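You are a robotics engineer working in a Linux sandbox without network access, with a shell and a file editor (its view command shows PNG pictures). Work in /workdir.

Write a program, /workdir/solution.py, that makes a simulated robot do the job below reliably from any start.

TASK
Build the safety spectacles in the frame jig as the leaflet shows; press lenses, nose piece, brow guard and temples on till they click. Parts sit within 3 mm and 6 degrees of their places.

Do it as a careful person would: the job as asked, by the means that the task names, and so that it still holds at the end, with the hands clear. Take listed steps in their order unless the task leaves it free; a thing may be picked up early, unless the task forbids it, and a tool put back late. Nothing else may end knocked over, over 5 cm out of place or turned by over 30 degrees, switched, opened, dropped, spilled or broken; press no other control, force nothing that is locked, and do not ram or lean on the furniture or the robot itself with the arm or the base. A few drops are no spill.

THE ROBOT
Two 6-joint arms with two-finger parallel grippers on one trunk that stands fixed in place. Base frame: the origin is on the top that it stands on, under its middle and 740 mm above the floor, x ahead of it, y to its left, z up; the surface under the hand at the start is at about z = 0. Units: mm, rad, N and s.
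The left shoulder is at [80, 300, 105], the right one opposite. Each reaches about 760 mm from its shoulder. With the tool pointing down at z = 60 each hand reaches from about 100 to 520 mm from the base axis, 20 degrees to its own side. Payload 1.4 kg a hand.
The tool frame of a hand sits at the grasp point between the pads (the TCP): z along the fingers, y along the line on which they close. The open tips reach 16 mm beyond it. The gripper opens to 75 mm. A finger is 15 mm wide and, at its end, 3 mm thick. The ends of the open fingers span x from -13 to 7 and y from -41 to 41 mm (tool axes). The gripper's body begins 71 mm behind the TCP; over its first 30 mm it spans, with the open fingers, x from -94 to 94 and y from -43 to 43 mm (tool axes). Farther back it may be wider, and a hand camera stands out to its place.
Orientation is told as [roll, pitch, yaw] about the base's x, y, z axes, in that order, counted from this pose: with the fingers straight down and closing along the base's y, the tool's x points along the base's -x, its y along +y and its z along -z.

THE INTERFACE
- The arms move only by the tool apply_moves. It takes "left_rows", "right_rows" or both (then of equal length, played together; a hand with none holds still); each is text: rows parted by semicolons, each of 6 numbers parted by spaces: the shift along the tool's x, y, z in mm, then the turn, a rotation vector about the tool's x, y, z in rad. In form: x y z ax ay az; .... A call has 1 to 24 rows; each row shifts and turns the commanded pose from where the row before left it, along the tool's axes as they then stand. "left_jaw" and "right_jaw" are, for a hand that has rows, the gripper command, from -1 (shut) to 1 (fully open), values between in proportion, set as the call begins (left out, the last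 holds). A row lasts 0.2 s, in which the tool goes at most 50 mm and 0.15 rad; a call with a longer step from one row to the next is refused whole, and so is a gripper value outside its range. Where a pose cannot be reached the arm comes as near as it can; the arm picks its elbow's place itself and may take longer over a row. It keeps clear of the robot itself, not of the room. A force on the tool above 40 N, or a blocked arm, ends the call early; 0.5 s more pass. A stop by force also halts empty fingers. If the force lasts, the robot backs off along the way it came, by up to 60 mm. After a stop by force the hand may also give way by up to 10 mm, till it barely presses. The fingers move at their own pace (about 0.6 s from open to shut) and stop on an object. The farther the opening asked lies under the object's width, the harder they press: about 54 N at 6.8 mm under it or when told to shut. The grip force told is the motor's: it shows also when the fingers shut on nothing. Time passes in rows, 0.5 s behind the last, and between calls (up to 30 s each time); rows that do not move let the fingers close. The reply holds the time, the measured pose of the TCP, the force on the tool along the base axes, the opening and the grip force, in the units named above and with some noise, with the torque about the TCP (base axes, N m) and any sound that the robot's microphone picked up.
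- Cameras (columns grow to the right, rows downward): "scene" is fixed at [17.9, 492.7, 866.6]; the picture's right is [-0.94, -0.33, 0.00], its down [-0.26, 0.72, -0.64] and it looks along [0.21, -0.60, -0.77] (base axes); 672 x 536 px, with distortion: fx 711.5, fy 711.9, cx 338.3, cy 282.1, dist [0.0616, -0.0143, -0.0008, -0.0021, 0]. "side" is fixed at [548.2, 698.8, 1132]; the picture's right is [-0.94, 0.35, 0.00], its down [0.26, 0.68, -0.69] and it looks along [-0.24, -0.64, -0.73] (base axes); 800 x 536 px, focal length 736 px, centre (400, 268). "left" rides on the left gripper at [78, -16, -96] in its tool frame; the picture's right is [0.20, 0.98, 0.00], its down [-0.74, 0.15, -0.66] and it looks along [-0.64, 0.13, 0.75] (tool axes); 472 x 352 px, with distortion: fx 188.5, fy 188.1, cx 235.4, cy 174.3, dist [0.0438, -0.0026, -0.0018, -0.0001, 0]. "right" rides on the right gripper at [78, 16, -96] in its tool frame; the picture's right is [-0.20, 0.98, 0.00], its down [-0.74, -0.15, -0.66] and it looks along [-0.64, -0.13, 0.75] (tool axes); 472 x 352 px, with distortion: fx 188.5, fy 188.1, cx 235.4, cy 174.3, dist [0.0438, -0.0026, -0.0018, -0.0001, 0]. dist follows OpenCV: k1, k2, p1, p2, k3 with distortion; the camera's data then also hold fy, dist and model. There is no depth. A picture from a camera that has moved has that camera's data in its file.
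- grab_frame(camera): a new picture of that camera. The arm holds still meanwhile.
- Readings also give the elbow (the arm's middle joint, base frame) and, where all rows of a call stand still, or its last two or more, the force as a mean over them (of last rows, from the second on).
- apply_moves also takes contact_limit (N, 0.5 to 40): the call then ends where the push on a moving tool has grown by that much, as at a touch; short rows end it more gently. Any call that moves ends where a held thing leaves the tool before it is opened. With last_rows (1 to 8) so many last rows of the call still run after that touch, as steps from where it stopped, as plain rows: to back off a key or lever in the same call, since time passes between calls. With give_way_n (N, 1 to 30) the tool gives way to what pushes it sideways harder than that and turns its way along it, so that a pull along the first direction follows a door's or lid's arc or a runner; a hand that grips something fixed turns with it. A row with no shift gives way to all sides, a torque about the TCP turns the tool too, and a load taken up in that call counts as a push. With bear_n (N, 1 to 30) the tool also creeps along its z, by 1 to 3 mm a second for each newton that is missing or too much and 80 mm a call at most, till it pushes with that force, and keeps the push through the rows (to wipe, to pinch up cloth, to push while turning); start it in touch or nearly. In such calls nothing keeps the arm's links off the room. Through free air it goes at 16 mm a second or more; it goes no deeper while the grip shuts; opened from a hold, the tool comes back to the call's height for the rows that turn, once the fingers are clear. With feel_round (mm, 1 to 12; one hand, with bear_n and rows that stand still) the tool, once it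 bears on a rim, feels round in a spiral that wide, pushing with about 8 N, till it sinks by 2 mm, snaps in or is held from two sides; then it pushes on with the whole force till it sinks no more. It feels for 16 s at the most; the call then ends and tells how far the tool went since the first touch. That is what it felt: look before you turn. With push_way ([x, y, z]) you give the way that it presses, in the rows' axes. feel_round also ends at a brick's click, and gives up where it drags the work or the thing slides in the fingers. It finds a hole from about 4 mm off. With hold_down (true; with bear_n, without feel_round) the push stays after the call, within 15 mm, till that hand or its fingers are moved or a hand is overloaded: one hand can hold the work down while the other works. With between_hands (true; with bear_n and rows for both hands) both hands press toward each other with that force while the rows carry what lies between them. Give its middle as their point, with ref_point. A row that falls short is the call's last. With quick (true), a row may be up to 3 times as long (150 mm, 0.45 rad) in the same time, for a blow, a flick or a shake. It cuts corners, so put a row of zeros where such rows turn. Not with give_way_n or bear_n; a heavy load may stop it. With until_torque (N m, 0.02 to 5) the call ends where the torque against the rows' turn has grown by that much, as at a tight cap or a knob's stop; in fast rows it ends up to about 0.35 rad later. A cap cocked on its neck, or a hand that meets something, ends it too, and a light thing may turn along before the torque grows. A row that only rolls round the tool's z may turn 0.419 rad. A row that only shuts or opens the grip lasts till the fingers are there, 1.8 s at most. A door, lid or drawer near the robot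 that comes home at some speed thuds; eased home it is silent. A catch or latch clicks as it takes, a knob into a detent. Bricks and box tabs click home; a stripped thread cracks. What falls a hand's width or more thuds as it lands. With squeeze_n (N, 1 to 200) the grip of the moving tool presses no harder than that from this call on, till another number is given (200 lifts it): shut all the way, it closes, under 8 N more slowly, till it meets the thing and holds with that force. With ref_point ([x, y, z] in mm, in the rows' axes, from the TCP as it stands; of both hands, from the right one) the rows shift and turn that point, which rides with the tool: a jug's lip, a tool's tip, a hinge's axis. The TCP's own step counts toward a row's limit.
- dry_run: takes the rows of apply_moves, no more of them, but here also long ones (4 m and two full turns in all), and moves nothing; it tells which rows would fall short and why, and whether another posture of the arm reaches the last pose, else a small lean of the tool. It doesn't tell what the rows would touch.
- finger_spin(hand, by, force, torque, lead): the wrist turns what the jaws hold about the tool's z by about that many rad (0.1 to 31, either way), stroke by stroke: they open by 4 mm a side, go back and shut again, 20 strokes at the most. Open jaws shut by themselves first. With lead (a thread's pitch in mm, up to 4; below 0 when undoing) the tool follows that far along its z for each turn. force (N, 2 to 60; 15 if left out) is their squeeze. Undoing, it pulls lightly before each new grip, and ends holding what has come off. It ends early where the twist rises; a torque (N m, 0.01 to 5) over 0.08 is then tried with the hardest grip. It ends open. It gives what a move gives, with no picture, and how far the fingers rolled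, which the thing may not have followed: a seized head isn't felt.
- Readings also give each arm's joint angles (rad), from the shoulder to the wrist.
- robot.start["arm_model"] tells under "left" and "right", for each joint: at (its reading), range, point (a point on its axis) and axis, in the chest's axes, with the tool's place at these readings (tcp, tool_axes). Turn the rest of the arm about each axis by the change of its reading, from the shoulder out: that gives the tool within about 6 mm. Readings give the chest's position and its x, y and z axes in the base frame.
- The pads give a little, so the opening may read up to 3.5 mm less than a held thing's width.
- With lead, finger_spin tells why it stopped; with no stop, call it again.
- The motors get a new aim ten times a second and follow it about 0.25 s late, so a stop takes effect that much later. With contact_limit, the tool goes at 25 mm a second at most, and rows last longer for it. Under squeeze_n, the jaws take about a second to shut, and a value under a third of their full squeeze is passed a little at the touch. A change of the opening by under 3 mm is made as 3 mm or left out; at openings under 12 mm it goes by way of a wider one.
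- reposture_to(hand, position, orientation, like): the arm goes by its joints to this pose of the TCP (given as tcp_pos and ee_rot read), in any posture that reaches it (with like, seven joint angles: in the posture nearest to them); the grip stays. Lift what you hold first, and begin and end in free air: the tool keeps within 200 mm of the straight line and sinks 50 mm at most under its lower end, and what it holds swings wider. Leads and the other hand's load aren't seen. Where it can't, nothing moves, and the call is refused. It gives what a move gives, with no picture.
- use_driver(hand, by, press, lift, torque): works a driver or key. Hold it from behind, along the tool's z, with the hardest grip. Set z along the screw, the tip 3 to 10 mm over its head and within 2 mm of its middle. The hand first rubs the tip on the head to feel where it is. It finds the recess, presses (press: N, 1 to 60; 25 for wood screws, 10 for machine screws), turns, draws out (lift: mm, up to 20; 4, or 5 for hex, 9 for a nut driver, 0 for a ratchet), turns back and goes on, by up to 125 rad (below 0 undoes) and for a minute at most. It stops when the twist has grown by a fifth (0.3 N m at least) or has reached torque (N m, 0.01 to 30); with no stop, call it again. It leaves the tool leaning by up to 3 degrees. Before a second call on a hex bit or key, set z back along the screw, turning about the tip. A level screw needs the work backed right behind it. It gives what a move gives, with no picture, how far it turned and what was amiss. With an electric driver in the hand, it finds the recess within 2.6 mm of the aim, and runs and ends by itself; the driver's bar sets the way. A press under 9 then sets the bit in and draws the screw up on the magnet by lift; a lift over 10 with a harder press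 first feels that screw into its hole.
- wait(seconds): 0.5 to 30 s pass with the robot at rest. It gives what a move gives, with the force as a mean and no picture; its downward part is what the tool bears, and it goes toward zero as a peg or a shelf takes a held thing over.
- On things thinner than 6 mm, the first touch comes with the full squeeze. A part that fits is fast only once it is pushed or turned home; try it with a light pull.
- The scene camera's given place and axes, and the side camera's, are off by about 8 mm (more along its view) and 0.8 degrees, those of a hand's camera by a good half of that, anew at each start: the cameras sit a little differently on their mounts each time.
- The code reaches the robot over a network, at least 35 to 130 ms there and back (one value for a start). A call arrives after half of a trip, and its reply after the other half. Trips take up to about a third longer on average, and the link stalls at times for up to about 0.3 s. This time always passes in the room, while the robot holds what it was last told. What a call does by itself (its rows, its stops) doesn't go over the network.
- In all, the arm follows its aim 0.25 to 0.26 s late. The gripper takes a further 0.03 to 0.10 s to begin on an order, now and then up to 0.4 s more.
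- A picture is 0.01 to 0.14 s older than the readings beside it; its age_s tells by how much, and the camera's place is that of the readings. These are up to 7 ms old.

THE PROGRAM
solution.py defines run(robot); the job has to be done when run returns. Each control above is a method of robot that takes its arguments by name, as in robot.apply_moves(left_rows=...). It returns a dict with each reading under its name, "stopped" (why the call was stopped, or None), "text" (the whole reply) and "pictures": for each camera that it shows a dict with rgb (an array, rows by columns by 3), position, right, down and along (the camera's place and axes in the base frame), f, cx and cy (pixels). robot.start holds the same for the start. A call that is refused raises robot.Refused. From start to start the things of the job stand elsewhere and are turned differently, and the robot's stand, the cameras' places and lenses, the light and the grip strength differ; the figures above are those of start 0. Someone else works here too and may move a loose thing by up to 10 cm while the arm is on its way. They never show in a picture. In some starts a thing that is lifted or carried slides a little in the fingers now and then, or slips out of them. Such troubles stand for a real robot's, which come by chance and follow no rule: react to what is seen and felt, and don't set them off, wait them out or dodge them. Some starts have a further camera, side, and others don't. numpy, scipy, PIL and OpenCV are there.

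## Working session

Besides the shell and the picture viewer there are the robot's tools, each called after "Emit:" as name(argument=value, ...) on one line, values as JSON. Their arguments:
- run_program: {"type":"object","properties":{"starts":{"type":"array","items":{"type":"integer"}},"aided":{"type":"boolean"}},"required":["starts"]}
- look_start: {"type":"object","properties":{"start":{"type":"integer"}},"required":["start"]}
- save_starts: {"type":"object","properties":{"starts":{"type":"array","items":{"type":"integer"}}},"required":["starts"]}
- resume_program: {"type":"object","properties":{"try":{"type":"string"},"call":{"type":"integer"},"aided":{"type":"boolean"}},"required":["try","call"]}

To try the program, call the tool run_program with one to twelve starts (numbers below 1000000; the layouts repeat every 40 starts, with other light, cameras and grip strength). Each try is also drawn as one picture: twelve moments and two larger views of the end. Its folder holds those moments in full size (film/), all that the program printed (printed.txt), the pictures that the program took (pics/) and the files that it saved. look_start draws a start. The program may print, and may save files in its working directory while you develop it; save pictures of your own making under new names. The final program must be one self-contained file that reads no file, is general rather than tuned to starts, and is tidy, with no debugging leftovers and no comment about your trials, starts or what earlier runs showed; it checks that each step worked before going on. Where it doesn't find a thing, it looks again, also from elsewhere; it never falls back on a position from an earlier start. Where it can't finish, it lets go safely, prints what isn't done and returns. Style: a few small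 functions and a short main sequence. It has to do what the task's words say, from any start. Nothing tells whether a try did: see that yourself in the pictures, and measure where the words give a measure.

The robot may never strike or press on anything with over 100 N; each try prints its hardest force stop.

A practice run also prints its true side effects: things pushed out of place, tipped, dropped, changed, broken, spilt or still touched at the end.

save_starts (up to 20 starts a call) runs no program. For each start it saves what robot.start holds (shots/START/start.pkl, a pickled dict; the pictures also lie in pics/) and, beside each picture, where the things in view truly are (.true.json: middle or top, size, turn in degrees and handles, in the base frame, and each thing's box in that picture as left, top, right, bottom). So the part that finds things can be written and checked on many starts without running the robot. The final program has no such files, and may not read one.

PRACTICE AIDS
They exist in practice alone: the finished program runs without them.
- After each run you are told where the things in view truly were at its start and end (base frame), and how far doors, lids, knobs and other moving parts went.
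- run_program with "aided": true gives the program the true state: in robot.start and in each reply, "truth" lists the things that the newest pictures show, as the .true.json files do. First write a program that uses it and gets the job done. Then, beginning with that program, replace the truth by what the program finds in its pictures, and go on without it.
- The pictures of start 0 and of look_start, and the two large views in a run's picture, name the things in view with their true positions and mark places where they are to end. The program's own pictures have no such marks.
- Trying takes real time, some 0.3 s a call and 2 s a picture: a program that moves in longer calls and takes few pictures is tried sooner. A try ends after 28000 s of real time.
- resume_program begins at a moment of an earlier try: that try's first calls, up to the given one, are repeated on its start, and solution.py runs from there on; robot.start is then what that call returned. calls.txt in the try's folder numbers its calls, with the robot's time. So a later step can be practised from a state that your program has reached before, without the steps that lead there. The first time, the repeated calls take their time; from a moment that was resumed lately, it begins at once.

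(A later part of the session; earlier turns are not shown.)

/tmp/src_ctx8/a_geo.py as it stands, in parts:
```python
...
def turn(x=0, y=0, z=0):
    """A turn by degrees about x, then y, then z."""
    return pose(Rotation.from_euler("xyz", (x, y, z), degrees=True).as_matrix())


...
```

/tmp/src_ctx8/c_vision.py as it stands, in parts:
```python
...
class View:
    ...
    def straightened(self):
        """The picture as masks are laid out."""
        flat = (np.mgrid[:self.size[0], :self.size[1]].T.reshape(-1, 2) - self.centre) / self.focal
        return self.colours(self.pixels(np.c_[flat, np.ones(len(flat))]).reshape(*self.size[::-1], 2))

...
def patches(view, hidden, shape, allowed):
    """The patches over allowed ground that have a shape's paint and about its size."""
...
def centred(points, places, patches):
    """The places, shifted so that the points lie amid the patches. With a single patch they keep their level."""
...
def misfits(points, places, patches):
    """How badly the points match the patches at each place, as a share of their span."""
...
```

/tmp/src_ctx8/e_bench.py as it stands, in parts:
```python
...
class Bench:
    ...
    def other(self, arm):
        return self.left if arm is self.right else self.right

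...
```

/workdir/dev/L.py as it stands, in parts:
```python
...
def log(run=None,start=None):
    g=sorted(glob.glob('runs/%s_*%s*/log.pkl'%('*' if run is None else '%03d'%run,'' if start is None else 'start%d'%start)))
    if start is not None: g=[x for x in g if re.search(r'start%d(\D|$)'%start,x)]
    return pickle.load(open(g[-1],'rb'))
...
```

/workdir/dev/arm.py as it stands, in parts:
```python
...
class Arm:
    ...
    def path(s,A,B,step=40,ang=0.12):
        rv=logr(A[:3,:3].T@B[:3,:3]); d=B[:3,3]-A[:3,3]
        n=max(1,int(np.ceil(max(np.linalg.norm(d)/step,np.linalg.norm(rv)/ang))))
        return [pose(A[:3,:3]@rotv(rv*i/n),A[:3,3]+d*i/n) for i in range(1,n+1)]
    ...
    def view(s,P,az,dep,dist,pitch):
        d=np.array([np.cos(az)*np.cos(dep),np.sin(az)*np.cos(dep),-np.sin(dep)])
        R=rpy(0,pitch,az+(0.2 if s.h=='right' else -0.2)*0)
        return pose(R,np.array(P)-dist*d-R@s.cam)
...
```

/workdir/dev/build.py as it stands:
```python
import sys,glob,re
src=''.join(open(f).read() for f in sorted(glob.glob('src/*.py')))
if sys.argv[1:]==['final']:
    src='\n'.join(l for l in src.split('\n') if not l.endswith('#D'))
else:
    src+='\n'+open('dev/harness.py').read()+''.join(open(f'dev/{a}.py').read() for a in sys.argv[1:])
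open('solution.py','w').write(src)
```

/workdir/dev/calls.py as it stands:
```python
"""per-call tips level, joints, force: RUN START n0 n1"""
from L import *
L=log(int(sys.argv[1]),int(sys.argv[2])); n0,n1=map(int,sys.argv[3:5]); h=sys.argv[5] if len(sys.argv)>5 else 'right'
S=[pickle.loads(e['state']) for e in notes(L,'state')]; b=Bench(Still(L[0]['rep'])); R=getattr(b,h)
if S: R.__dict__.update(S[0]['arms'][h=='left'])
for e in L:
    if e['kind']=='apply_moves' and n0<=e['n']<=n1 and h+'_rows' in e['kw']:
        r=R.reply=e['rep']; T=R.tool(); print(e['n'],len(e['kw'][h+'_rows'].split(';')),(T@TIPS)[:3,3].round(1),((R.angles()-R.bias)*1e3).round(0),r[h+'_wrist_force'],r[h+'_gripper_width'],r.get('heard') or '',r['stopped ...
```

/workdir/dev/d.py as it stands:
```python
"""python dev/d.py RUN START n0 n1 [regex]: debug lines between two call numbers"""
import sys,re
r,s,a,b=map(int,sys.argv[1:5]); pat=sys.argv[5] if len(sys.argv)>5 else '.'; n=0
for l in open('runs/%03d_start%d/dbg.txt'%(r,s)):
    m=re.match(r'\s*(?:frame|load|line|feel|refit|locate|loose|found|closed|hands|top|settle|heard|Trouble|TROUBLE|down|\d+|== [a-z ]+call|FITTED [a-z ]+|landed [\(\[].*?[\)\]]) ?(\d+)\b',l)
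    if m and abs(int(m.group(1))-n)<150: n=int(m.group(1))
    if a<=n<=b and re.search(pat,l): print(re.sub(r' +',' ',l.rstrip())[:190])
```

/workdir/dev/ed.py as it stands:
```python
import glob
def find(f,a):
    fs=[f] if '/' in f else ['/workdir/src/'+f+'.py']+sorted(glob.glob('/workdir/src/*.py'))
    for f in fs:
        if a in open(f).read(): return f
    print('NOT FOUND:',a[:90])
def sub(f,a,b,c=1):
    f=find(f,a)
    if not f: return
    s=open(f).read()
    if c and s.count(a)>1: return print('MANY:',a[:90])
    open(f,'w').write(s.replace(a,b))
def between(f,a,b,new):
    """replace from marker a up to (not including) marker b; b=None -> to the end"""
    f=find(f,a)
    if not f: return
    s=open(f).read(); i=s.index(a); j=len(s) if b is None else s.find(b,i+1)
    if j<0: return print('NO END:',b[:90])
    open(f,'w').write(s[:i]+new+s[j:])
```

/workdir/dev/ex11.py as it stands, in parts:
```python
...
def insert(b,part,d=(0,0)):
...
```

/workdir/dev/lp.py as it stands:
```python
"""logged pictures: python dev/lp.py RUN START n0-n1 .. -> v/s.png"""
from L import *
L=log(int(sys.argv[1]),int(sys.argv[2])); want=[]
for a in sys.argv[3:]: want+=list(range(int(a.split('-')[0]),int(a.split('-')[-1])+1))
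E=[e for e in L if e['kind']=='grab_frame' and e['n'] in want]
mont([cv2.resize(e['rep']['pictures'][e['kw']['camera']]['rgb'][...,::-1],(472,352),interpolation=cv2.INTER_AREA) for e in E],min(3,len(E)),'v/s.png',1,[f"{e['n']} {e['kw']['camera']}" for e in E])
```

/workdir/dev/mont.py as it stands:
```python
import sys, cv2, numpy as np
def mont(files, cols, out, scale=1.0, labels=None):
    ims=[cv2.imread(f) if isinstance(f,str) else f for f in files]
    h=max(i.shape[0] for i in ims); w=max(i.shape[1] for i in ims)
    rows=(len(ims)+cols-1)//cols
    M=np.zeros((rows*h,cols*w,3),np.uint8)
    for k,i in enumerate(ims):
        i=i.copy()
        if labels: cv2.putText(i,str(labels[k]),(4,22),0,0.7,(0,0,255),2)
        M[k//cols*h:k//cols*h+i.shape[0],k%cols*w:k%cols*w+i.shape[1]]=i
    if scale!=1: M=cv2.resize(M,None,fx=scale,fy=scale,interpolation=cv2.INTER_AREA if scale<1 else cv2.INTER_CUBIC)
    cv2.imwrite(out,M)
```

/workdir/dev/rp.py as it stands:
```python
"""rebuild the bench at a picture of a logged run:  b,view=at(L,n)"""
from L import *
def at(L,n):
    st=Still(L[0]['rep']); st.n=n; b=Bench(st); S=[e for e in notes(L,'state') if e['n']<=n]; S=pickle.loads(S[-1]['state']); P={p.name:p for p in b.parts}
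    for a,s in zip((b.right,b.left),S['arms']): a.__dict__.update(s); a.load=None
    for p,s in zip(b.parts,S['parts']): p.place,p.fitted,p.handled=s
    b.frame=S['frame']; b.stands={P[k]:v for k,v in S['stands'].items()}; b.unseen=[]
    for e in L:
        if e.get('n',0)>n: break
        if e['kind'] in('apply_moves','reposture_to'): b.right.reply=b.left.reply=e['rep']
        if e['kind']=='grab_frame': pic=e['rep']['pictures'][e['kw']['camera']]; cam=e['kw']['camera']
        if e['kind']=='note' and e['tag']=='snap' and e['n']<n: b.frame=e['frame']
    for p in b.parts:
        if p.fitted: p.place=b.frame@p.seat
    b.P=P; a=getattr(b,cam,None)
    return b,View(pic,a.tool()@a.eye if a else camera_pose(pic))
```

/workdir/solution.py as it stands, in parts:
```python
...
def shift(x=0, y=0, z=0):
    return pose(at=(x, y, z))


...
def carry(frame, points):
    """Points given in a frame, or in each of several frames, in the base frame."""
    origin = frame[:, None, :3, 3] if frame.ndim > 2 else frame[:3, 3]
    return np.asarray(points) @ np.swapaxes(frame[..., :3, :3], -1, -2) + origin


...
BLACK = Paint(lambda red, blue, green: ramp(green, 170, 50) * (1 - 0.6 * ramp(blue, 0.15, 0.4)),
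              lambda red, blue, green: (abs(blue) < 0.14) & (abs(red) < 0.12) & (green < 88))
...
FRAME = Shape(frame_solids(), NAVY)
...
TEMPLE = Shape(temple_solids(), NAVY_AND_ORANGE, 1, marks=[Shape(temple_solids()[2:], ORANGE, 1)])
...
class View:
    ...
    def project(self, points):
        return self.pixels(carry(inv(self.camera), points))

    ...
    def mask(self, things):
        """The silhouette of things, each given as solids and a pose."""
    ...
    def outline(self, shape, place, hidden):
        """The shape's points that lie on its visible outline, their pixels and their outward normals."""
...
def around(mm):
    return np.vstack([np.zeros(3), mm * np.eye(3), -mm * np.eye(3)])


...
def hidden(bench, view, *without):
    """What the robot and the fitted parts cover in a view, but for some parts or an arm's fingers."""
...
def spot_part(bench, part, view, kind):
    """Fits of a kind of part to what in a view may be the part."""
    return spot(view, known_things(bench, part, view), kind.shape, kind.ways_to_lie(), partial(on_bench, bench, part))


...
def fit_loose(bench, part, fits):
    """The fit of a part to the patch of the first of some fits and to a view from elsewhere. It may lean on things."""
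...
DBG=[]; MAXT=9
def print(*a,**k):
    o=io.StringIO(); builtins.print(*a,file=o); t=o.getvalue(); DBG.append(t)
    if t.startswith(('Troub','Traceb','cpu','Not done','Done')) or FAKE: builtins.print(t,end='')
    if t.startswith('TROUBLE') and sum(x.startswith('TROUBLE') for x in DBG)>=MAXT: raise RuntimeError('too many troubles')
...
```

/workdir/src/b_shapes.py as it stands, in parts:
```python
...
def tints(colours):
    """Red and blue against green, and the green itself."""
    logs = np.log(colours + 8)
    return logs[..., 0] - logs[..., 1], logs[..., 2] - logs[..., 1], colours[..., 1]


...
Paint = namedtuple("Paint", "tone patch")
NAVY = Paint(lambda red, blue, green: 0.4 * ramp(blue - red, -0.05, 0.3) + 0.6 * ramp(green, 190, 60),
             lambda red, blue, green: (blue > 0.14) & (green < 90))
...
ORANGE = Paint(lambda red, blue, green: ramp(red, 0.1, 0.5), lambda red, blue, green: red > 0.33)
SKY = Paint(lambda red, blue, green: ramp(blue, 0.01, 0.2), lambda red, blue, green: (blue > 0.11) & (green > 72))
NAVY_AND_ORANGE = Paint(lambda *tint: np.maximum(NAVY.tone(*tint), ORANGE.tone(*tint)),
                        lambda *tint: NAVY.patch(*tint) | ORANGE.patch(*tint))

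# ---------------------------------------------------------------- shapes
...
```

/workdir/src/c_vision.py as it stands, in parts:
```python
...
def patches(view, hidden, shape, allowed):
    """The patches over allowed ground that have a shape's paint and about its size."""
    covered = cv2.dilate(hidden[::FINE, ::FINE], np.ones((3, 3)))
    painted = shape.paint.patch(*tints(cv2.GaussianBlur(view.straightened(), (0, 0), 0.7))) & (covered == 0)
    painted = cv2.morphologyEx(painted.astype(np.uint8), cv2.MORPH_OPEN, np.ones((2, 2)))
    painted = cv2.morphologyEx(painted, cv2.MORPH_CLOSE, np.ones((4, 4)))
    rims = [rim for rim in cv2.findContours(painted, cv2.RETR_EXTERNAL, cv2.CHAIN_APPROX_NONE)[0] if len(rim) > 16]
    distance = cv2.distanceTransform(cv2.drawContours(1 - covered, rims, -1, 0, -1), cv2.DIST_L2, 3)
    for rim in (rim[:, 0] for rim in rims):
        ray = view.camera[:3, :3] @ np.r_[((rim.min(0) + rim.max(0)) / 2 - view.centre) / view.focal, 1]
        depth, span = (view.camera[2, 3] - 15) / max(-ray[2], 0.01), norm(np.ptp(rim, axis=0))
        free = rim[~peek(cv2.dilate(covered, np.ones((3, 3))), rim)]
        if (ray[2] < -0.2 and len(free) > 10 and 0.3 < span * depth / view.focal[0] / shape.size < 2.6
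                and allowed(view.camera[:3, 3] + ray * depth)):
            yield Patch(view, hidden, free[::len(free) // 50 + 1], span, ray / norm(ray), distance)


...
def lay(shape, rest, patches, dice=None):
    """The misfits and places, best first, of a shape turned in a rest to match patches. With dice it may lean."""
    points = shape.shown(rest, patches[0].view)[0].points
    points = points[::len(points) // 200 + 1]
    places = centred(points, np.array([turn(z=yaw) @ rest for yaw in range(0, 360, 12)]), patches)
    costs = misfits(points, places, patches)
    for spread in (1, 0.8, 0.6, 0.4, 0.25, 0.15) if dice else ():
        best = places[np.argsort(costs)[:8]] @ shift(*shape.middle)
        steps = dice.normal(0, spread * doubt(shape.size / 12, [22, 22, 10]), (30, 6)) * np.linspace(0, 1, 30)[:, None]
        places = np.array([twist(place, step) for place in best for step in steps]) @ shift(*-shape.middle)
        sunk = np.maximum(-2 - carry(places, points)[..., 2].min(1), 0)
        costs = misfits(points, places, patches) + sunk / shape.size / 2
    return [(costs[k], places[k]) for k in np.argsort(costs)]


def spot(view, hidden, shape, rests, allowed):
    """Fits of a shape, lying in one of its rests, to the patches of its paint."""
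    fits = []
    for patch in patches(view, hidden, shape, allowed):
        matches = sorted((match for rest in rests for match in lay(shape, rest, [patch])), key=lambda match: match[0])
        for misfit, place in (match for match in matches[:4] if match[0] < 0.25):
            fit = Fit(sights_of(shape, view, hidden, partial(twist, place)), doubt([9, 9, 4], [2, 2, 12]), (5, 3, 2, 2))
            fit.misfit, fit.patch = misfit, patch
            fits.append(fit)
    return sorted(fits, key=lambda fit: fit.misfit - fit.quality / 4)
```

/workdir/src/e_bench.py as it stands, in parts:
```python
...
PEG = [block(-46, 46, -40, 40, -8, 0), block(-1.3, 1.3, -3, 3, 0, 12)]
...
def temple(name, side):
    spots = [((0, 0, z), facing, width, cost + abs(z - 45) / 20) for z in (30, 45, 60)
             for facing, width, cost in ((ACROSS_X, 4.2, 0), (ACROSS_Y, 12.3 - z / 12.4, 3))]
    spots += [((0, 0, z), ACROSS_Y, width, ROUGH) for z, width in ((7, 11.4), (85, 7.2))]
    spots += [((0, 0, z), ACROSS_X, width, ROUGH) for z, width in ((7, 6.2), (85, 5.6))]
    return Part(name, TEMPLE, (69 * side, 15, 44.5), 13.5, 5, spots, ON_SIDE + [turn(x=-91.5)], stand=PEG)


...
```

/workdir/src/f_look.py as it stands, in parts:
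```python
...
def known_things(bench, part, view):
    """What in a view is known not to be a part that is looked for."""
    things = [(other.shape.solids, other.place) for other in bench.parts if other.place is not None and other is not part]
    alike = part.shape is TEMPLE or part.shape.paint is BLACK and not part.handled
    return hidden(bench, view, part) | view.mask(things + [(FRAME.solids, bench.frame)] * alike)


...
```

View /workdir/v/s.png

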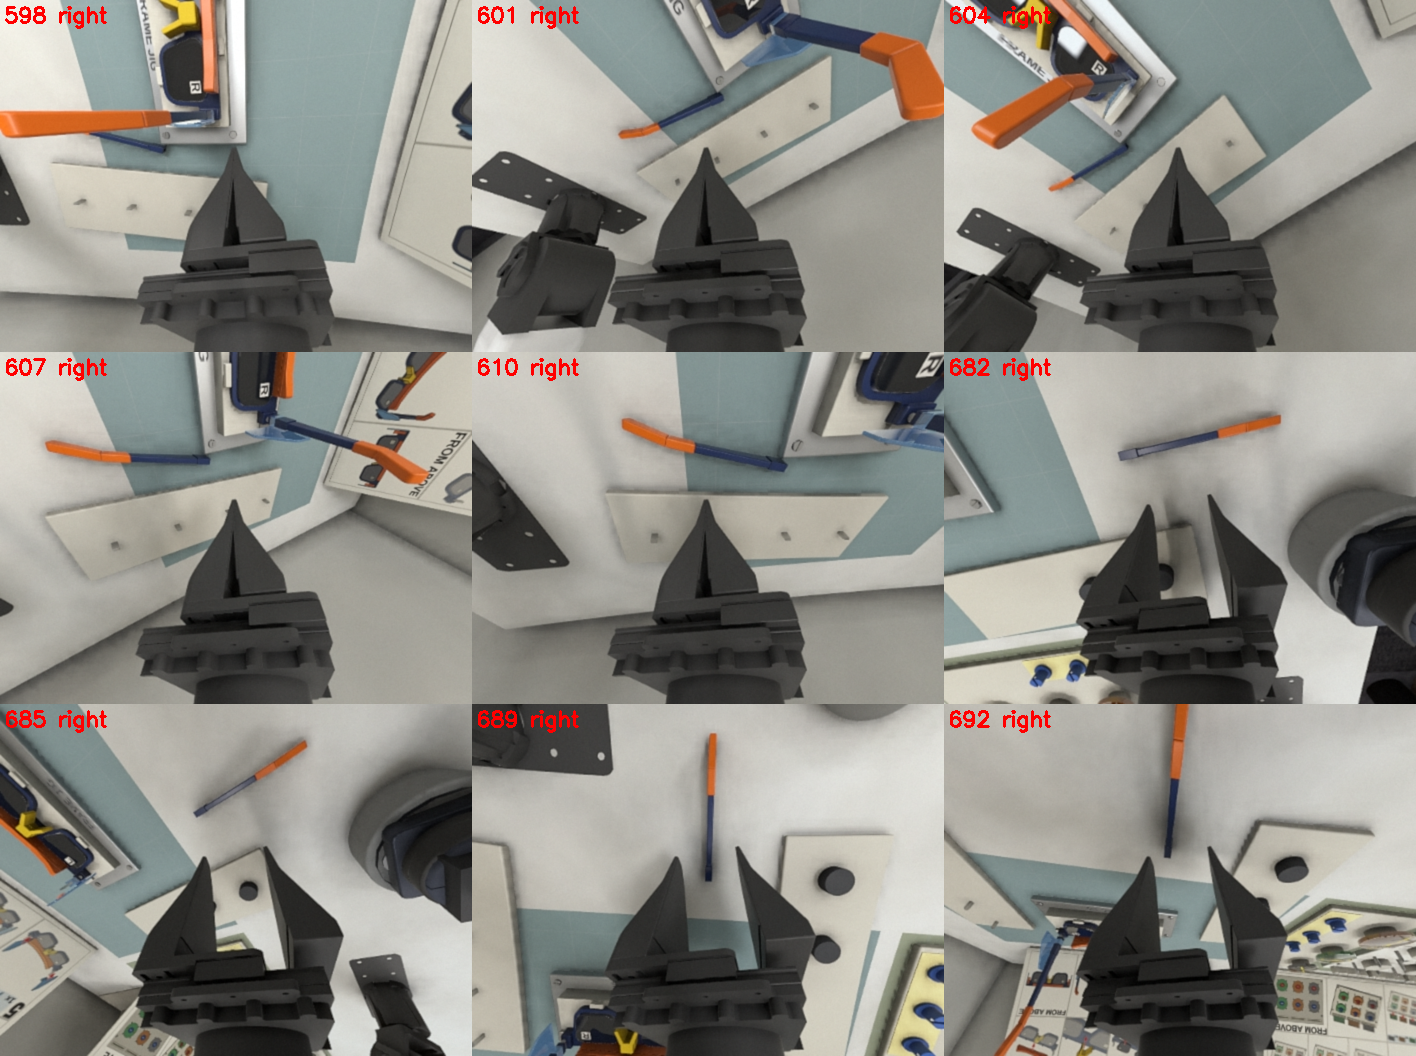

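```bash
cd /workdir && cat dev/L.py && cat > /tmp/e.py <<'EOF'
import sys; sys.path.insert(0,'dev')
from ed import *
between('f_look','    things = [(other.shape.solids, other.place) for other in bench.parts if other.place is not None and other is not part]','def on_bench',
'''    things = [(other.shape.solids, shift(*step) @ other.place) for other in bench.parts
              if other.place is not None and other is not part for step in around(4)[:7 if other.shape is TEMPLE else 1]]
    alike = part.shape is TEMPLE or part.shape.paint is BLACK and not part.handled
    return hidden(bench, view, part) | view.mask(things + [(FRAME.solids, bench.frame)] * alike)


''')
EOF
python /tmp/e.py && python dev/build.py && cat > dev/lo.py <<'EOF'
"""python dev/lo.py RUN START part n1,n2 ...: offline fit_loose"""
from rp import *
import solution as S, time
L=log(int(sys.argv[1]),int(sys.argv[2])); name=sys.argv[3]; ims=[];lab=[]
for a in sys.argv[4:]:
    n1,n2=map(int,a.split(','))
    b,v1=at(L,n1); b2,v2=at(L,n2); p=b.P[name]; p.handled=True; p.place=None; p.fitted=False
    t=time.time(); fits=S.spot_part(b,p,v1,p)
    print(n1,' '.join(f"{f.quality:.2f}/{f.misfit:.3f}/{f.counts}" for f in fits))
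    if not fits: continue
    def look(*a,**k): b.right.reply=b.left.reply=b2.right.reply; return v2
    S.look_at=look; fit=S.fit_loose(b,p,fits); print(S.DBG[-1],time.time()-t)
    for v in (v1,v2):
        im=cv2.resize(v.rgb.clip(0,255).astype(np.uint8)[...,::-1],None,fx=2,fy=2)
        for u in v.outline(p.shape,fit.place,v.mask([]))[1]: cv2.circle(im,tuple((u*2+.5).round().astype(int)),1,(0,255,0),-1)
        c=(v.project(carry(fit.place,[p.shape.middle]))[0]*2).astype(int); im=cv2.getRectSubPix(im,(380,380),(float(c[0]),float(c[1]))); ims.append(im); lab.append(a)
mont(ims,4,'v/s.png',1,lab)
EOF
python dev/lo.py 26 0 "left temple" 601,604 607,610 682,685 689,692
```

```text
import sys,glob,pickle,re,os,json; sys.path.insert(0,'dev')
exec(''.join(open(f).read() for f in sorted(glob.glob('src/*.py'))))
from mont import mont
np.set_printoptions(precision=2,suppress=True,linewidth=170)
def log(run=None,start=None):
    g=sorted(glob.glob('runs/%s_*%s*/log.pkl'%('*' if run is None else '%03d'%run,'' if start is None else 'start%d'%start)))
    if start is not None: g=[x for x in g if re.search(r'start%d(\D|$)'%start,x)]
    return pickle.load(open(g[-1],'rb'))
class Still:
    def __init__(s,st): s.start=st
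def notes(L,tag): return [e for e in L if e['kind']=='note' and e['tag']==tag]
def fmt(T,ref=np.eye(4)): return gap(inv(ref)@T,np.eye(4))*[1,1,1,57.3,57.3,57.3]
def fitsize(im,w,h): s=min(w/im.shape[1],h/im.shape[0]); return cv2.resize(im,None,fx=s,fy=s,interpolation=cv2.INTER_AREA if s<1 else cv2.INTER_CUBIC)
def sview(e,k=0): p=e['views'][k]; v=View(p,p['camera']); v.tool=e['hands'][0][1]; return v
def scover(e,v,extra=[]): return v.mask([(finger_solids(w)+palm_solids(w),T) for w,T in e['hands']]+extra)
def fshow(fit,k=0,z=4,W=380):
    s=fit.sights[k]; v=s.view; pts,nor,ed,cl=fit.matches[k]; pl=s.where(fit.values); c=v.project(carry(pl,[s.shape.middle]))[0]
    if len(pts): c=(v.project(carry(pl,pts)).min(0)+v.project(carry(pl,pts)).max(0))/2
    M=np.array([[z,0,W/2-z*c[0]],[0,z,W/2-z*c[1]]]); im=cv2.warpAffine(v.rgb.clip(0,255).astype(np.uint8)[...,::-1],M,(W,W),flags=cv2.INTER_CUBIC); im=(255*(im/255.)**.7).astype(np.uint8)
    for u,m,c_ in zip(v.project(carry(pl,pts)),fit.misses()[k],cl):
        x,y=np.round(M@[*u,1]).astype(int); cv2.rectangle(im,(x,y),(x+1,y+1),(0,255,0) if abs(m)<.8 and c_>.08 else (0,0,255) if c_>.08 else (255,0,255),-1)
    return im
DEG=np.array([1,1,1,57.3,57.3,57.3]); snap=lambda *a:None
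601 0.77/0.074/[179  26] 0.60/0.074/[87 12] 0.34/0.027/[99 40] 0.39/0.044/[116   9] 0.32/0.029/[94  0] 0.31/0.048/[92  0] 0.12/0.074/[17  8] 0.01/0.076/[2 3]
  loose 601 left temple 1 [ 396.6  -286.65   67.89] [-0.   -0.02  1.  ] [0.74 0.26 0.07 0.  ] [129, 127, 130] [119, 94, 61, 8, 2, 11]
 3.449490547180176
607 0.37/0.025/[113   0] 0.32/0.034/[92  9] 0.21/0.028/[59  0] 0.18/0.026/[50 13]
  loose 607 left temple 2 [ 251.89 -266.6    28.41] [ 0.42 -0.81 -0.42] [0.58 0.   0.61 0.  ] [124, 117, 130] [211, 172, 23, 562, 149, 534]
 5.345594167709351
682 0.69/0.064/[328 150] 0.62/0.068/[332   0] 0.48/0.055/[234   0] 0.51/0.069/[221  80]
  loose 682 left temple 2 [ 109.55 -112.68   11.54] [ 0.02 -1.   -0.03] [0.7  0.63 0.72 0.59] [56, 210, 549] [394, 215, 196, 596, 568, 502]
 6.994735479354858
689 0.99/0.027/[498 195] 0.99/0.036/[499 195] 0.79/0.027/[420   0] 0.77/0.036/[410   0] 0.24/0.086/[8 0] 0.19/0.098/[5 0] 0.17/0.095/[6 0] 0.16/0.095/[8 0]
  loose 689 left temple 2 [ 121.04 -110.71   11.17] [-0.01 -1.   -0.04] [0.98 0.94 0.9  0.94] [1105, 1098, 1095] [1044, 1043, 1025, 340, 250, 266]
 6.12776517868042
```

View /workdir/v/s.png

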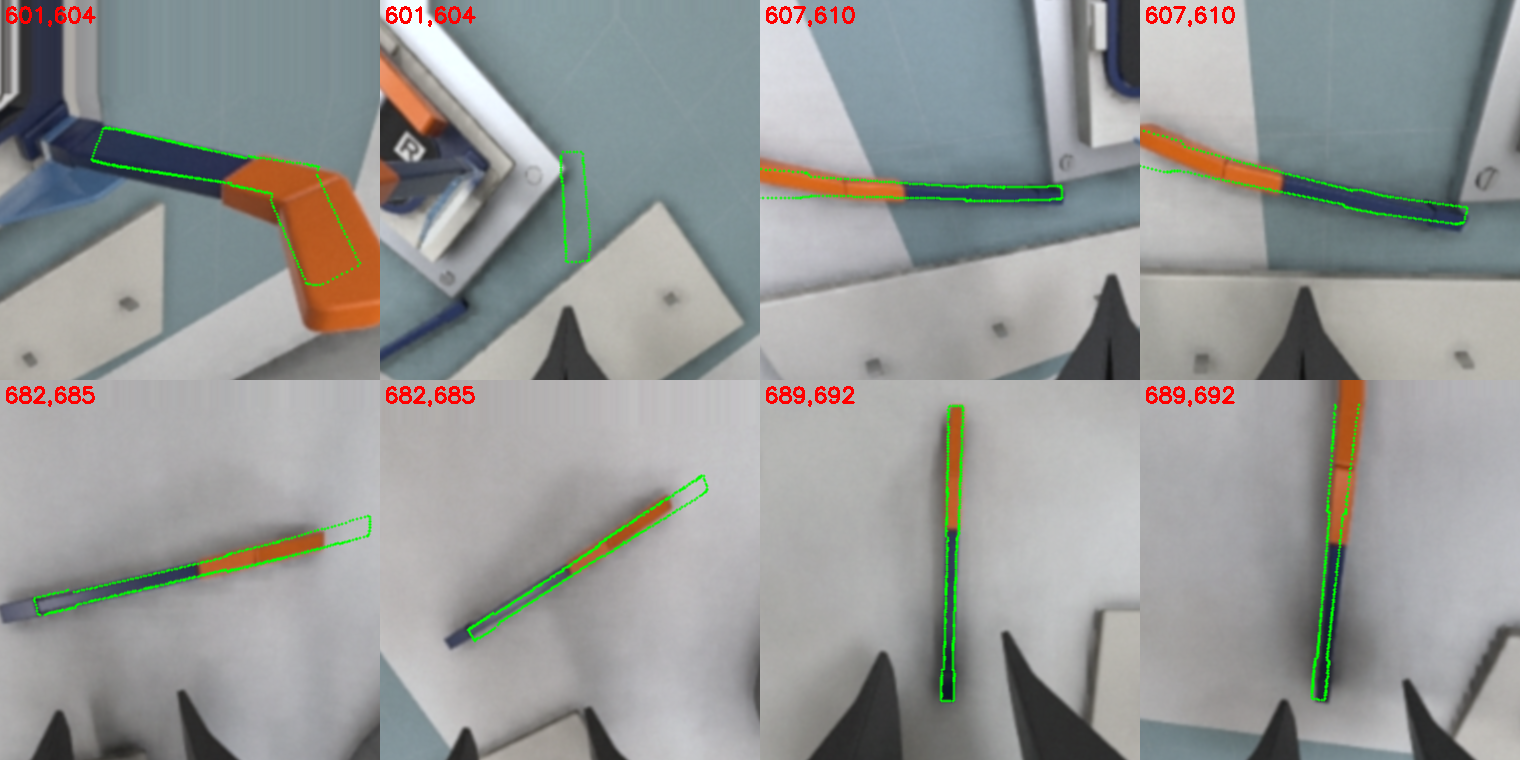

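```bash
cd /workdir && sed -i 's/^import solution as S, time/import time, L as S/; s/print(S.DBG\[-1\],time.time()-t)/print(time.time()-t)/' dev/lo.py && cat > /tmp/t.py <<'EOF'
import sys; sys.path.insert(0,'dev')
from rp import *
L=log(26,0); ims=[];lab=[]
for n in (598,601,607,610,682,685):
    b,v=at(L,n); p=b.P['left temple']; p.handled=True; p.place=None
    h=known_things(b,p,v); im=v.straightened().clip(0,255).astype(np.uint8)[...,::-1].copy()
    pa=p.shape.paint.patch(*tints(cv2.GaussianBlur(v.straightened(),(0,0),.7)))
    im[h[::4,::4]>0]//=2; im[pa&(h[::4,::4]==0)]=(0,255,0)
    for P in patches(v,h,p.shape,lambda x:True):
        for u in P.rim: cv2.circle(im,tuple(int(k) for k in u),1,(0,0,255),-1)
    ims.append(im); lab.append(str(n))
mont(ims,3,'v/s.png',1,lab)
EOF
python /tmp/t.py
```

```text
(no output)
```

View /workdir/v/s.png

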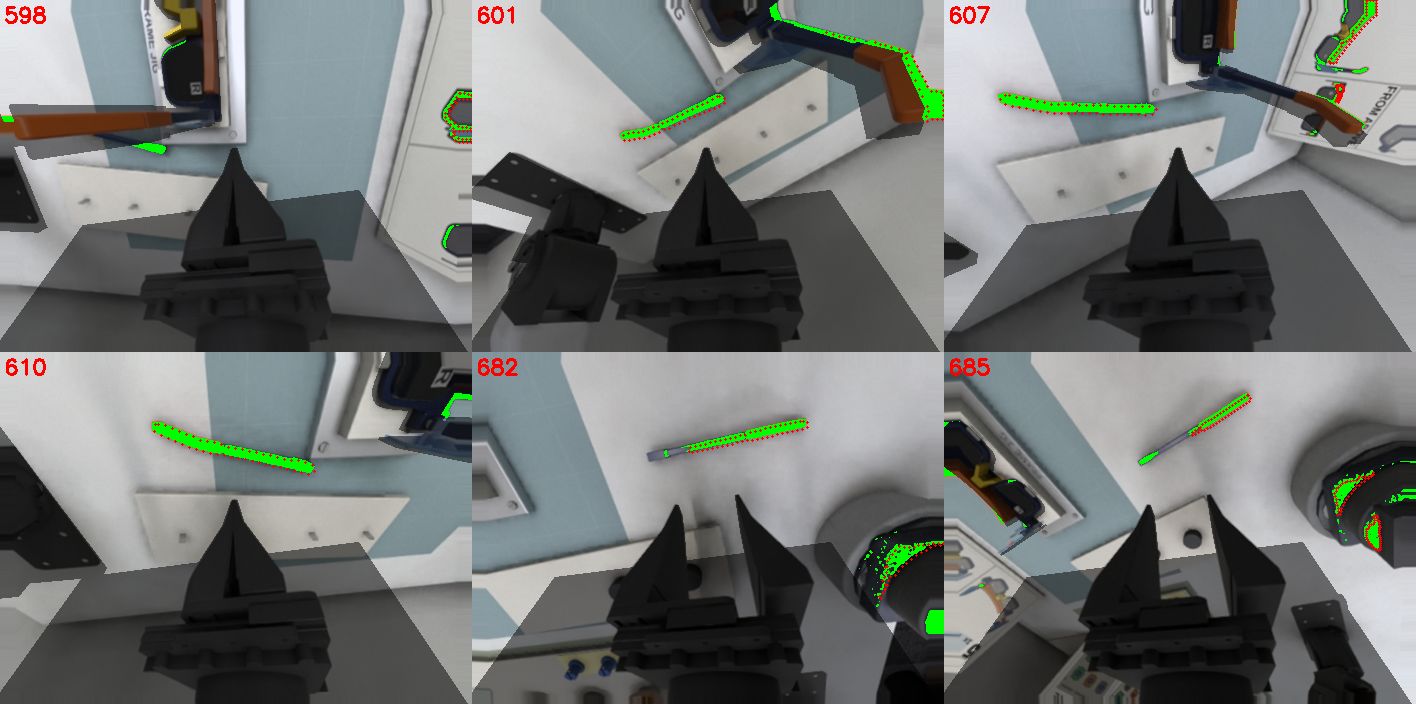

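```bash
cd /workdir && cat > /tmp/t.py <<'EOF'
import sys; sys.path.insert(0,'dev')
from rp import *
L=log(26,0)
for n,pts in ((682,[(185,103),(200,101),(215,97),(20,150),(100,30),(250,50),(120,240)]),(685,[(215,100),(230,91),(240,85),(130,190),(300,100)])):
    b,v=at(L,n); im=cv2.GaussianBlur(v.straightened(),(0,0),.7)
    for x,y in pts: print(n,x,y,im[y,x].round(),np.array(tints(im[y,x])))
EOF
python /tmp/t.py
```

```text
682 185 103 [102. 104. 122.] [ -0.02   0.15 103.87]
682 200 101 [110. 111. 127.] [ -0.01   0.12 111.31]
682 215 97 [ 92.  95. 113.] [-0.02  0.16 94.86]
682 20 150 [149. 149. 153.] [  0.     0.02 149.19]
682 100 30 [193. 193. 193.] [  0.     0.   192.68]
682 250 50 [166. 165. 166.] [  0.     0.01 164.96]
682 120 240 [200. 198. 194.] [  0.01  -0.02 198.26]
685 215 100 [ 92.  94. 109.] [-0.02  0.13 94.19]
685 230 91 [110. 111. 124.] [ -0.     0.1  111.04]
685 240 85 [104. 104. 118.] [ -0.     0.12 104.11]
685 130 190 [133. 150. 156.] [ -0.12   0.03 150.45]
685 300 100 [181. 180. 182.] [  0.     0.01 180.06]
```

```bash
cd /workdir && cat > /tmp/e.py <<'EOF'
import sys; sys.path.insert(0,'dev')
from ed import *
sub('a_geo','''NAVY_AND_ORANGE = Paint(lambda *tint: np.maximum(NAVY.tone(*tint), ORANGE.tone(*tint)),
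                        lambda *tint: NAVY.patch(*tint) | ORANGE.patch(*tint))
''','''GLOSSY_NAVY = Paint(None, lambda red, blue, green: (blue > 0.085) & (red > -0.06) & (green < 135))
NAVY_AND_ORANGE = Paint(lambda *tint: np.maximum(NAVY.tone(*tint), ORANGE.tone(*tint)),
                        lambda *tint: NAVY.patch(*tint) | GLOSSY_NAVY.patch(*tint) | ORANGE.patch(*tint))
''')
sub('c_vision','len(free) > 10 and 0.3 <','len(free) > max(10, 0.55 * len(rim)) and 0.3 <')
sub('c_vision','''    places = centred(points, np.array([turn(z=yaw) @ rest for yaw in range(0, 360, 12)]), patches)
    costs = misfits(points, places, patches)
''','''    yaws = np.linspace(0, 360, max(30, int(0.6 * shape.size)), endpoint=False)
    places = centred(points, np.array([turn(z=yaw) @ rest for yaw in yaws]), patches)
    costs = misfits(points, places, patches)
    costs += (costs > np.minimum(np.roll(costs, 1), np.roll(costs, -1))) * 0.03
''')
sub('c_vision',"for match in matches[:4] if match[0] < 0.25):","for match in matches[:5] if match[0] < 0.25):")
sub('c_vision',"key=lambda fit: fit.misfit - fit.quality / 4)","key=lambda fit: fit.misfit - (fit.quality + fit.share) / 8)")
EOF
python /tmp/e.py && python dev/lo.py 26 0 "left temple" 601,604 607,610 682,685 689,692
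```

```text
601 0.71/0.044/[208  44] 0.35/0.027/[101  38] 0.33/0.026/[97  0] 0.36/0.058/[103  38] 0.16/0.046/[47  0]
  loose 601 left temple 2 [ 252.62 -272.36    5.34] [-0.01  1.    0.1 ] [0.96 0.9  0.95 0.93] [17, 341, 346] [736, 532, 308, 256, 404, 409]
4.099898099899292
607 0.63/0.025/[181  36] 0.50/0.025/[153   0] 0.36/0.024/[102   0] 0.32/0.023/[94 18] 0.19/0.043/[55  3]
  loose 607 left temple 2 [ 257.79 -268.37   30.15] [ 0.28 -0.79 -0.54] [0.68 0.   0.74 0.  ] [144, 290, 294] [413, 295, 209, 23, 542, 151]
3.70568585395813
682 0.92/0.017/[410 155] 0.92/0.048/[374 142] 0.71/0.009/[365   0] 0.14/0.045/[59  0] 0.12/0.044/[52  9]
  loose 682 left temple 2 [ 123.84 -112.5    10.14] [ 0.04 -1.   -0.04] [0.89 0.77 0.86 0.81] [844, 851, 855] [838, 834, 481, 449, 575, 603]
4.524960279464722
689 0.99/0.015/[498 195] 0.80/0.007/[426   0] 0.53/0.039/[237  51] 0.53/0.038/[257   0] 0.21/0.037/[93  7] 0.26/0.079/[9 0] 0.31/0.099/[10  0] 0.17/0.094/[4 0] 0.14/0.095/[7 0] 0.11/0.110/[4 0]
  loose 689 left temple 2 [ 121.03 -110.72   11.16] [-0.01 -1.   -0.04] [0.98 0.94 0.9  0.94] [1097, 624, 1097] [1042, 766, 629, 605, 335, 343]
8.410381078720093
```

View /workdir/v/s.png

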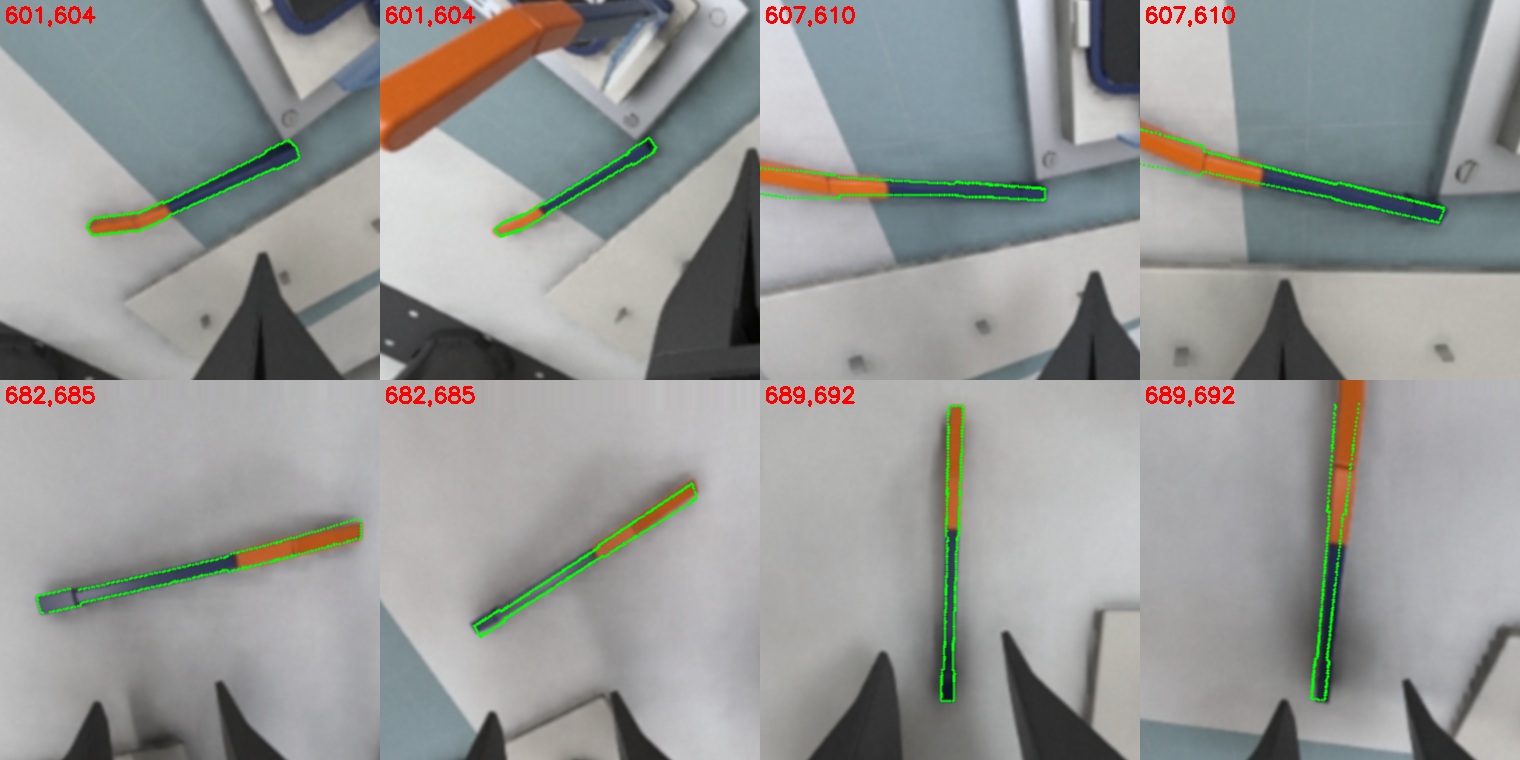

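```bash
cd /workdir && cat > /tmp/e.py <<'EOF'
import sys; sys.path.insert(0,'dev')
from ed import *
sub('e_bench','ON_SIDE + [turn(x=-91.5)], stand=PEG)','ON_SIDE + [turn(x=-91.5), turn(x=83)], stand=PEG)')
EOF
python /tmp/e.py && python dev/lo.py 26 0 "left temple" 601,604 607,610 610,607 685,682 692,689
```

```text
601 0.97/0.014/[275 130] 0.71/0.044/[208  44] 0.37/0.016/[105   0] 0.35/0.027/[101  38] 0.33/0.026/[97  0]
  loose 601 left temple 2 [ 252.74 -272.56    5.04] [-0.    0.99  0.11] [0.96 0.91 0.94 0.9 ] [732, 735, 736] [736, 732, 732, 532, 308, 256, 404]
5.25948166847229
607 0.89/0.015/[256 120] 0.50/0.025/[153   0] 0.42/0.014/[119   0] 0.36/0.024/[102   0] 0.32/0.023/[94 18]
  loose 607 left temple 2 [ 249.74 -272.47    5.19] [-0.    0.99  0.13] [0.9  0.96 0.94 0.93] [707, 707, 707] [721, 720, 413, 209, 23, 542, 151]
4.767702579498291
610 0.94/0.013/[270 115] 0.51/0.027/[142   0] 0.34/0.015/[96  0] 0.29/0.031/[81 14] 0.25/0.032/[70  0]
  loose 610 left temple 2 [ 250.29 -272.2     4.97] [-0.    0.99  0.13] [0.94 0.96 0.9  0.98] [707, 719, 713] [720, 719, 413, 210, 173, 94, 552]
7.284950017929077
685 0.99/0.008/[313 128] 0.90/0.018/[499 178] 0.90/0.049/[440 169] 0.86/0.014/[409   0] 0.86/0.015/[352   0]
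  loose 685 left temple 2 [ 122.16 -114.11    8.14] [0.01 0.99 0.12] [1.   0.95 0.97 0.97] [1084, 1069, 1083] [1100, 1098, 846, 485, 457, 585, 590]
10.098207235336304
692 0.87/0.017/[361 156] 0.68/0.013/[285 106] 0.73/0.020/[311   0] 0.62/0.019/[304   0] 0.58/0.042/[224   0]
  loose 692 left temple 2 [ 128.95 -109.13   12.56] [-0.   -1.   -0.03] [0.91 0.99 0.89 0.77] [826, 948, 1000] [914, 855, 769, 631, 481, 341, 363]
6.3065290451049805
```

```bash
cd /workdir && python dev/calls.py 26 11 345 378; python dev/d.py 26 11 335 378 | cut -c1-170; python dev/lp.py 26 11 346-372
```

```text
345 24 [ 239.1 -204.2   47.2] [ 781.   97. 2062. 1171. 1867. -225.] [-0.4, -0.8, 0.7] 61.2  
346 11 [ 258.1 -151.3   30.8] [ 1184.   230.  2175.  1015.  2158. -1043.] [0.8, -1.0, 0.8] 61.2  
349 4 [ 258.6 -151.5   31.1] [ 1184.   231.  2176.  1015.  2162. -1046.] [0.1, -1.2, 0.7] 0.0  
350 4 [ 269.6 -169.9   22.3] [ 1127.   257.  2215.   981.  2191. -1128.] [-0.9, 0.4, 1.4] 0.0  
351 5 [ 268.4 -171.5   17.5] [ 1129.   284.  2214.   984.  2190. -1128.] [0.0, -0.2, 0.3] 0.0  
352 2 [ 268.2 -172.8   15.9] [ 1130.   297.  2214.   986.  2195. -1127.] [-0.2, -0.2, 1.9] 0.0  
353 2 [ 268.2 -173.1   15.6] [ 1128.   299.  2213.   987.  2194. -1127.] [-0.8, 0.1, 1.1] 0.0  
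354 2 [ 268.6 -173.5   14.9] [ 1130.   307.  2213.   987.  2201. -1127.] [-0.6, 0.0, 3.2] 0.0  
355 2 [ 268.5 -173.5   14.8] [ 1130.   307.  2214.   986.  2201. -1129.] [0.3, 0.8, 2.2] 0.0  
356 8 [ 270.5 -169.2   24.6] [ 1131.   255.  2214.   984.  2202. -1130.] [-0.1, 0.4, 0.2] 0.0  
357 4 [ 270.4 -169.1   24.6] [ 1131.   257.  2212.   987.  2201. -1128.] [-0.1, -0.8, 0.4] 61.4  
358 4 [ 258.8 -156.6   17.9] [ 1182.   295.  2183.  1002.  2172. -1059.] [0.9, -0.4, 0.5] 61.4  
360 4 [ 260.  -155.7   17.6] [ 1180.   294.  2185.   998.  2171. -1089.] [0.0, -0.3, 0.5] 61.4  
361 4 [ 258.9 -155.1   17.1] [ 1182.   294.  2183.  1000.  2165. -1088.] [1.1, 0.2, 0.3] 61.4  
362 8 [ 258.  -157.7   11.2] [ 1183.   325.  2184.   999.  2167. -1086.] [-1.4, -1.8, 5.6] 61.4  
363 4 [ 259.  -155.4   16. ] [ 1181.   301.  2181.  1001.  2165. -1087.] [0.1, 1.4, -0.3] 61.4  
364 7 [ 258.4 -158.3   12.2] [ 1180.   331.  2175.  1012.  2167. -1085.] [-2.0, -2.6, 7.0] 61.4  
365 4 [ 258.5 -157.5   13.2] [ 1180.   323.  2176.  1010.  2166. -1086.] [-1.1, 0.3, -1.3] 61.4  
366 5 [ 258.7 -158.1   12.7] [ 1180.   332.  2174.  1014.  2169. -1085.] [-1.0, -3.2, 7.8] 61.4  
367 4 [ 258.7 -158.5   12.1] [ 1179.   337.  2171.  1016.  2169. -1084.] [-0.2, 0.4, -0.3] 43.2  
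368 2 [ 258.6 -158.4   12. ] [ 1180.   338.  2171.  1017.  2170. -1083.] [-0.5, -0.2, -0.3] 28.8  
369 2 [ 258.7 -158.4   12.2] [ 1180.   337.  2171.  1017.  2170. -1084.] [-0.3, 0.5, -0.2] 18.9  
370 2 [ 258.7 -158.4   12.2] [ 1180.   337.  2171.  1017.  2170. -1084.] [-0.1, -0.6, -1.1] 16.6  
371 2 [ 258.8 -158.3   12.2] [ 1180.   338.  2171.  1017.  2170. -1084.] [-0.2, -1.8, 0.2] 16.6  
372 5 [ 259.5 -157.    36. ] [ 1179.   286.  2126.  1114.  2170. -1084.] [0.7, 0.7, -1.2] 16.6  
373 24 [ 228.7 -202.1   43.1] [ 825.  -63. 2197. 1235. 2139. 1471.] [0.3, 2.2, 0.3] 16.6  
374 4 [ 240.8 -203.5   48. ] [ 782. -109. 2208. 1254. 2136. 1820.] [-0.3, 1.1, 0.3] 16.6  
376 4 [ 244.  -200.5   31.2] [ 782. -123. 2285. 1142. 2136. 1834.] [0.4, 0.9, 0.4] 16.6  stopped in row 4 (right hand): the held thing left the tool; the commanded pose is now the measured one
378 4 [ 242.4 -201.    50.6] [ 785. -145. 2223. 1234. 2135. 1833.] [0.6, -0.4, -0.9] 0.0  
locate 335 nose piece 0.80/0.027/98 0.79/0.031/96 0.49/0.047/55 0.47/0.046/53
 loose 338 nose piece 2 [ 259.63 -165.43 6.06] [0.01 0.01 1. ] [0.8 0.99] [233, 235, 234] [233, 233, 232, 48, 77, 149]
 refit 341 nose piece [ 2.62 1.36 1.18 -0.12 -0.06 -0.67] 0.81 [94] 0.24
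 socket 341 [-0.03 -0.16 0.99] 176.61464 68.43514 177.29063
nose piece grips 20 87 best inf 1.592953776313677
 pick nose piece [ 0. -14. 4.] z [ 0.42 -0.49 -0.76] y [-0.75 -0.66 0.01] 22.8
 refit 347 nose piece [ 2.05 0.89 0.09 0.01 -0.06 0.54] 0.78 [91] 0.11
 feel 352 14.0 11.6 12.31 [-0.2, -0.2, 1.9]
 feel 353 12.31 10.1 12.0 [-0.8, 0.1, 1.1]
 feel 354 12.0 8.5 11.24 [-0.6, 0.0, 3.2]
 feel 355 11.24 7.0 11.15 [0.3, 0.8, 2.2]
 top 355 True -0.43
 refit 359 nose piece [ 0.09 -0.42 0. 0.05 -0.11 1.02] 0.85 [109] 0.37
 line 361 2 [0.2 0.97 1.07] [-0.06 -0.97 -0.11] [ 2. 0. -2. 1. -2. -2.] [ 0. -3. -1. 0. -2. 2.]
 settle 362 3.58
 settle 364 4.5
 settle 366 5.02
 closed 371 right 16.6 miss [ 3.06 -2.62 -4.17 -0.41 -0.65 -0.24]
Trouble 377: right arm: the nose piece has slipped out.
Setback: right arm: the nose piece has slipped out.
```

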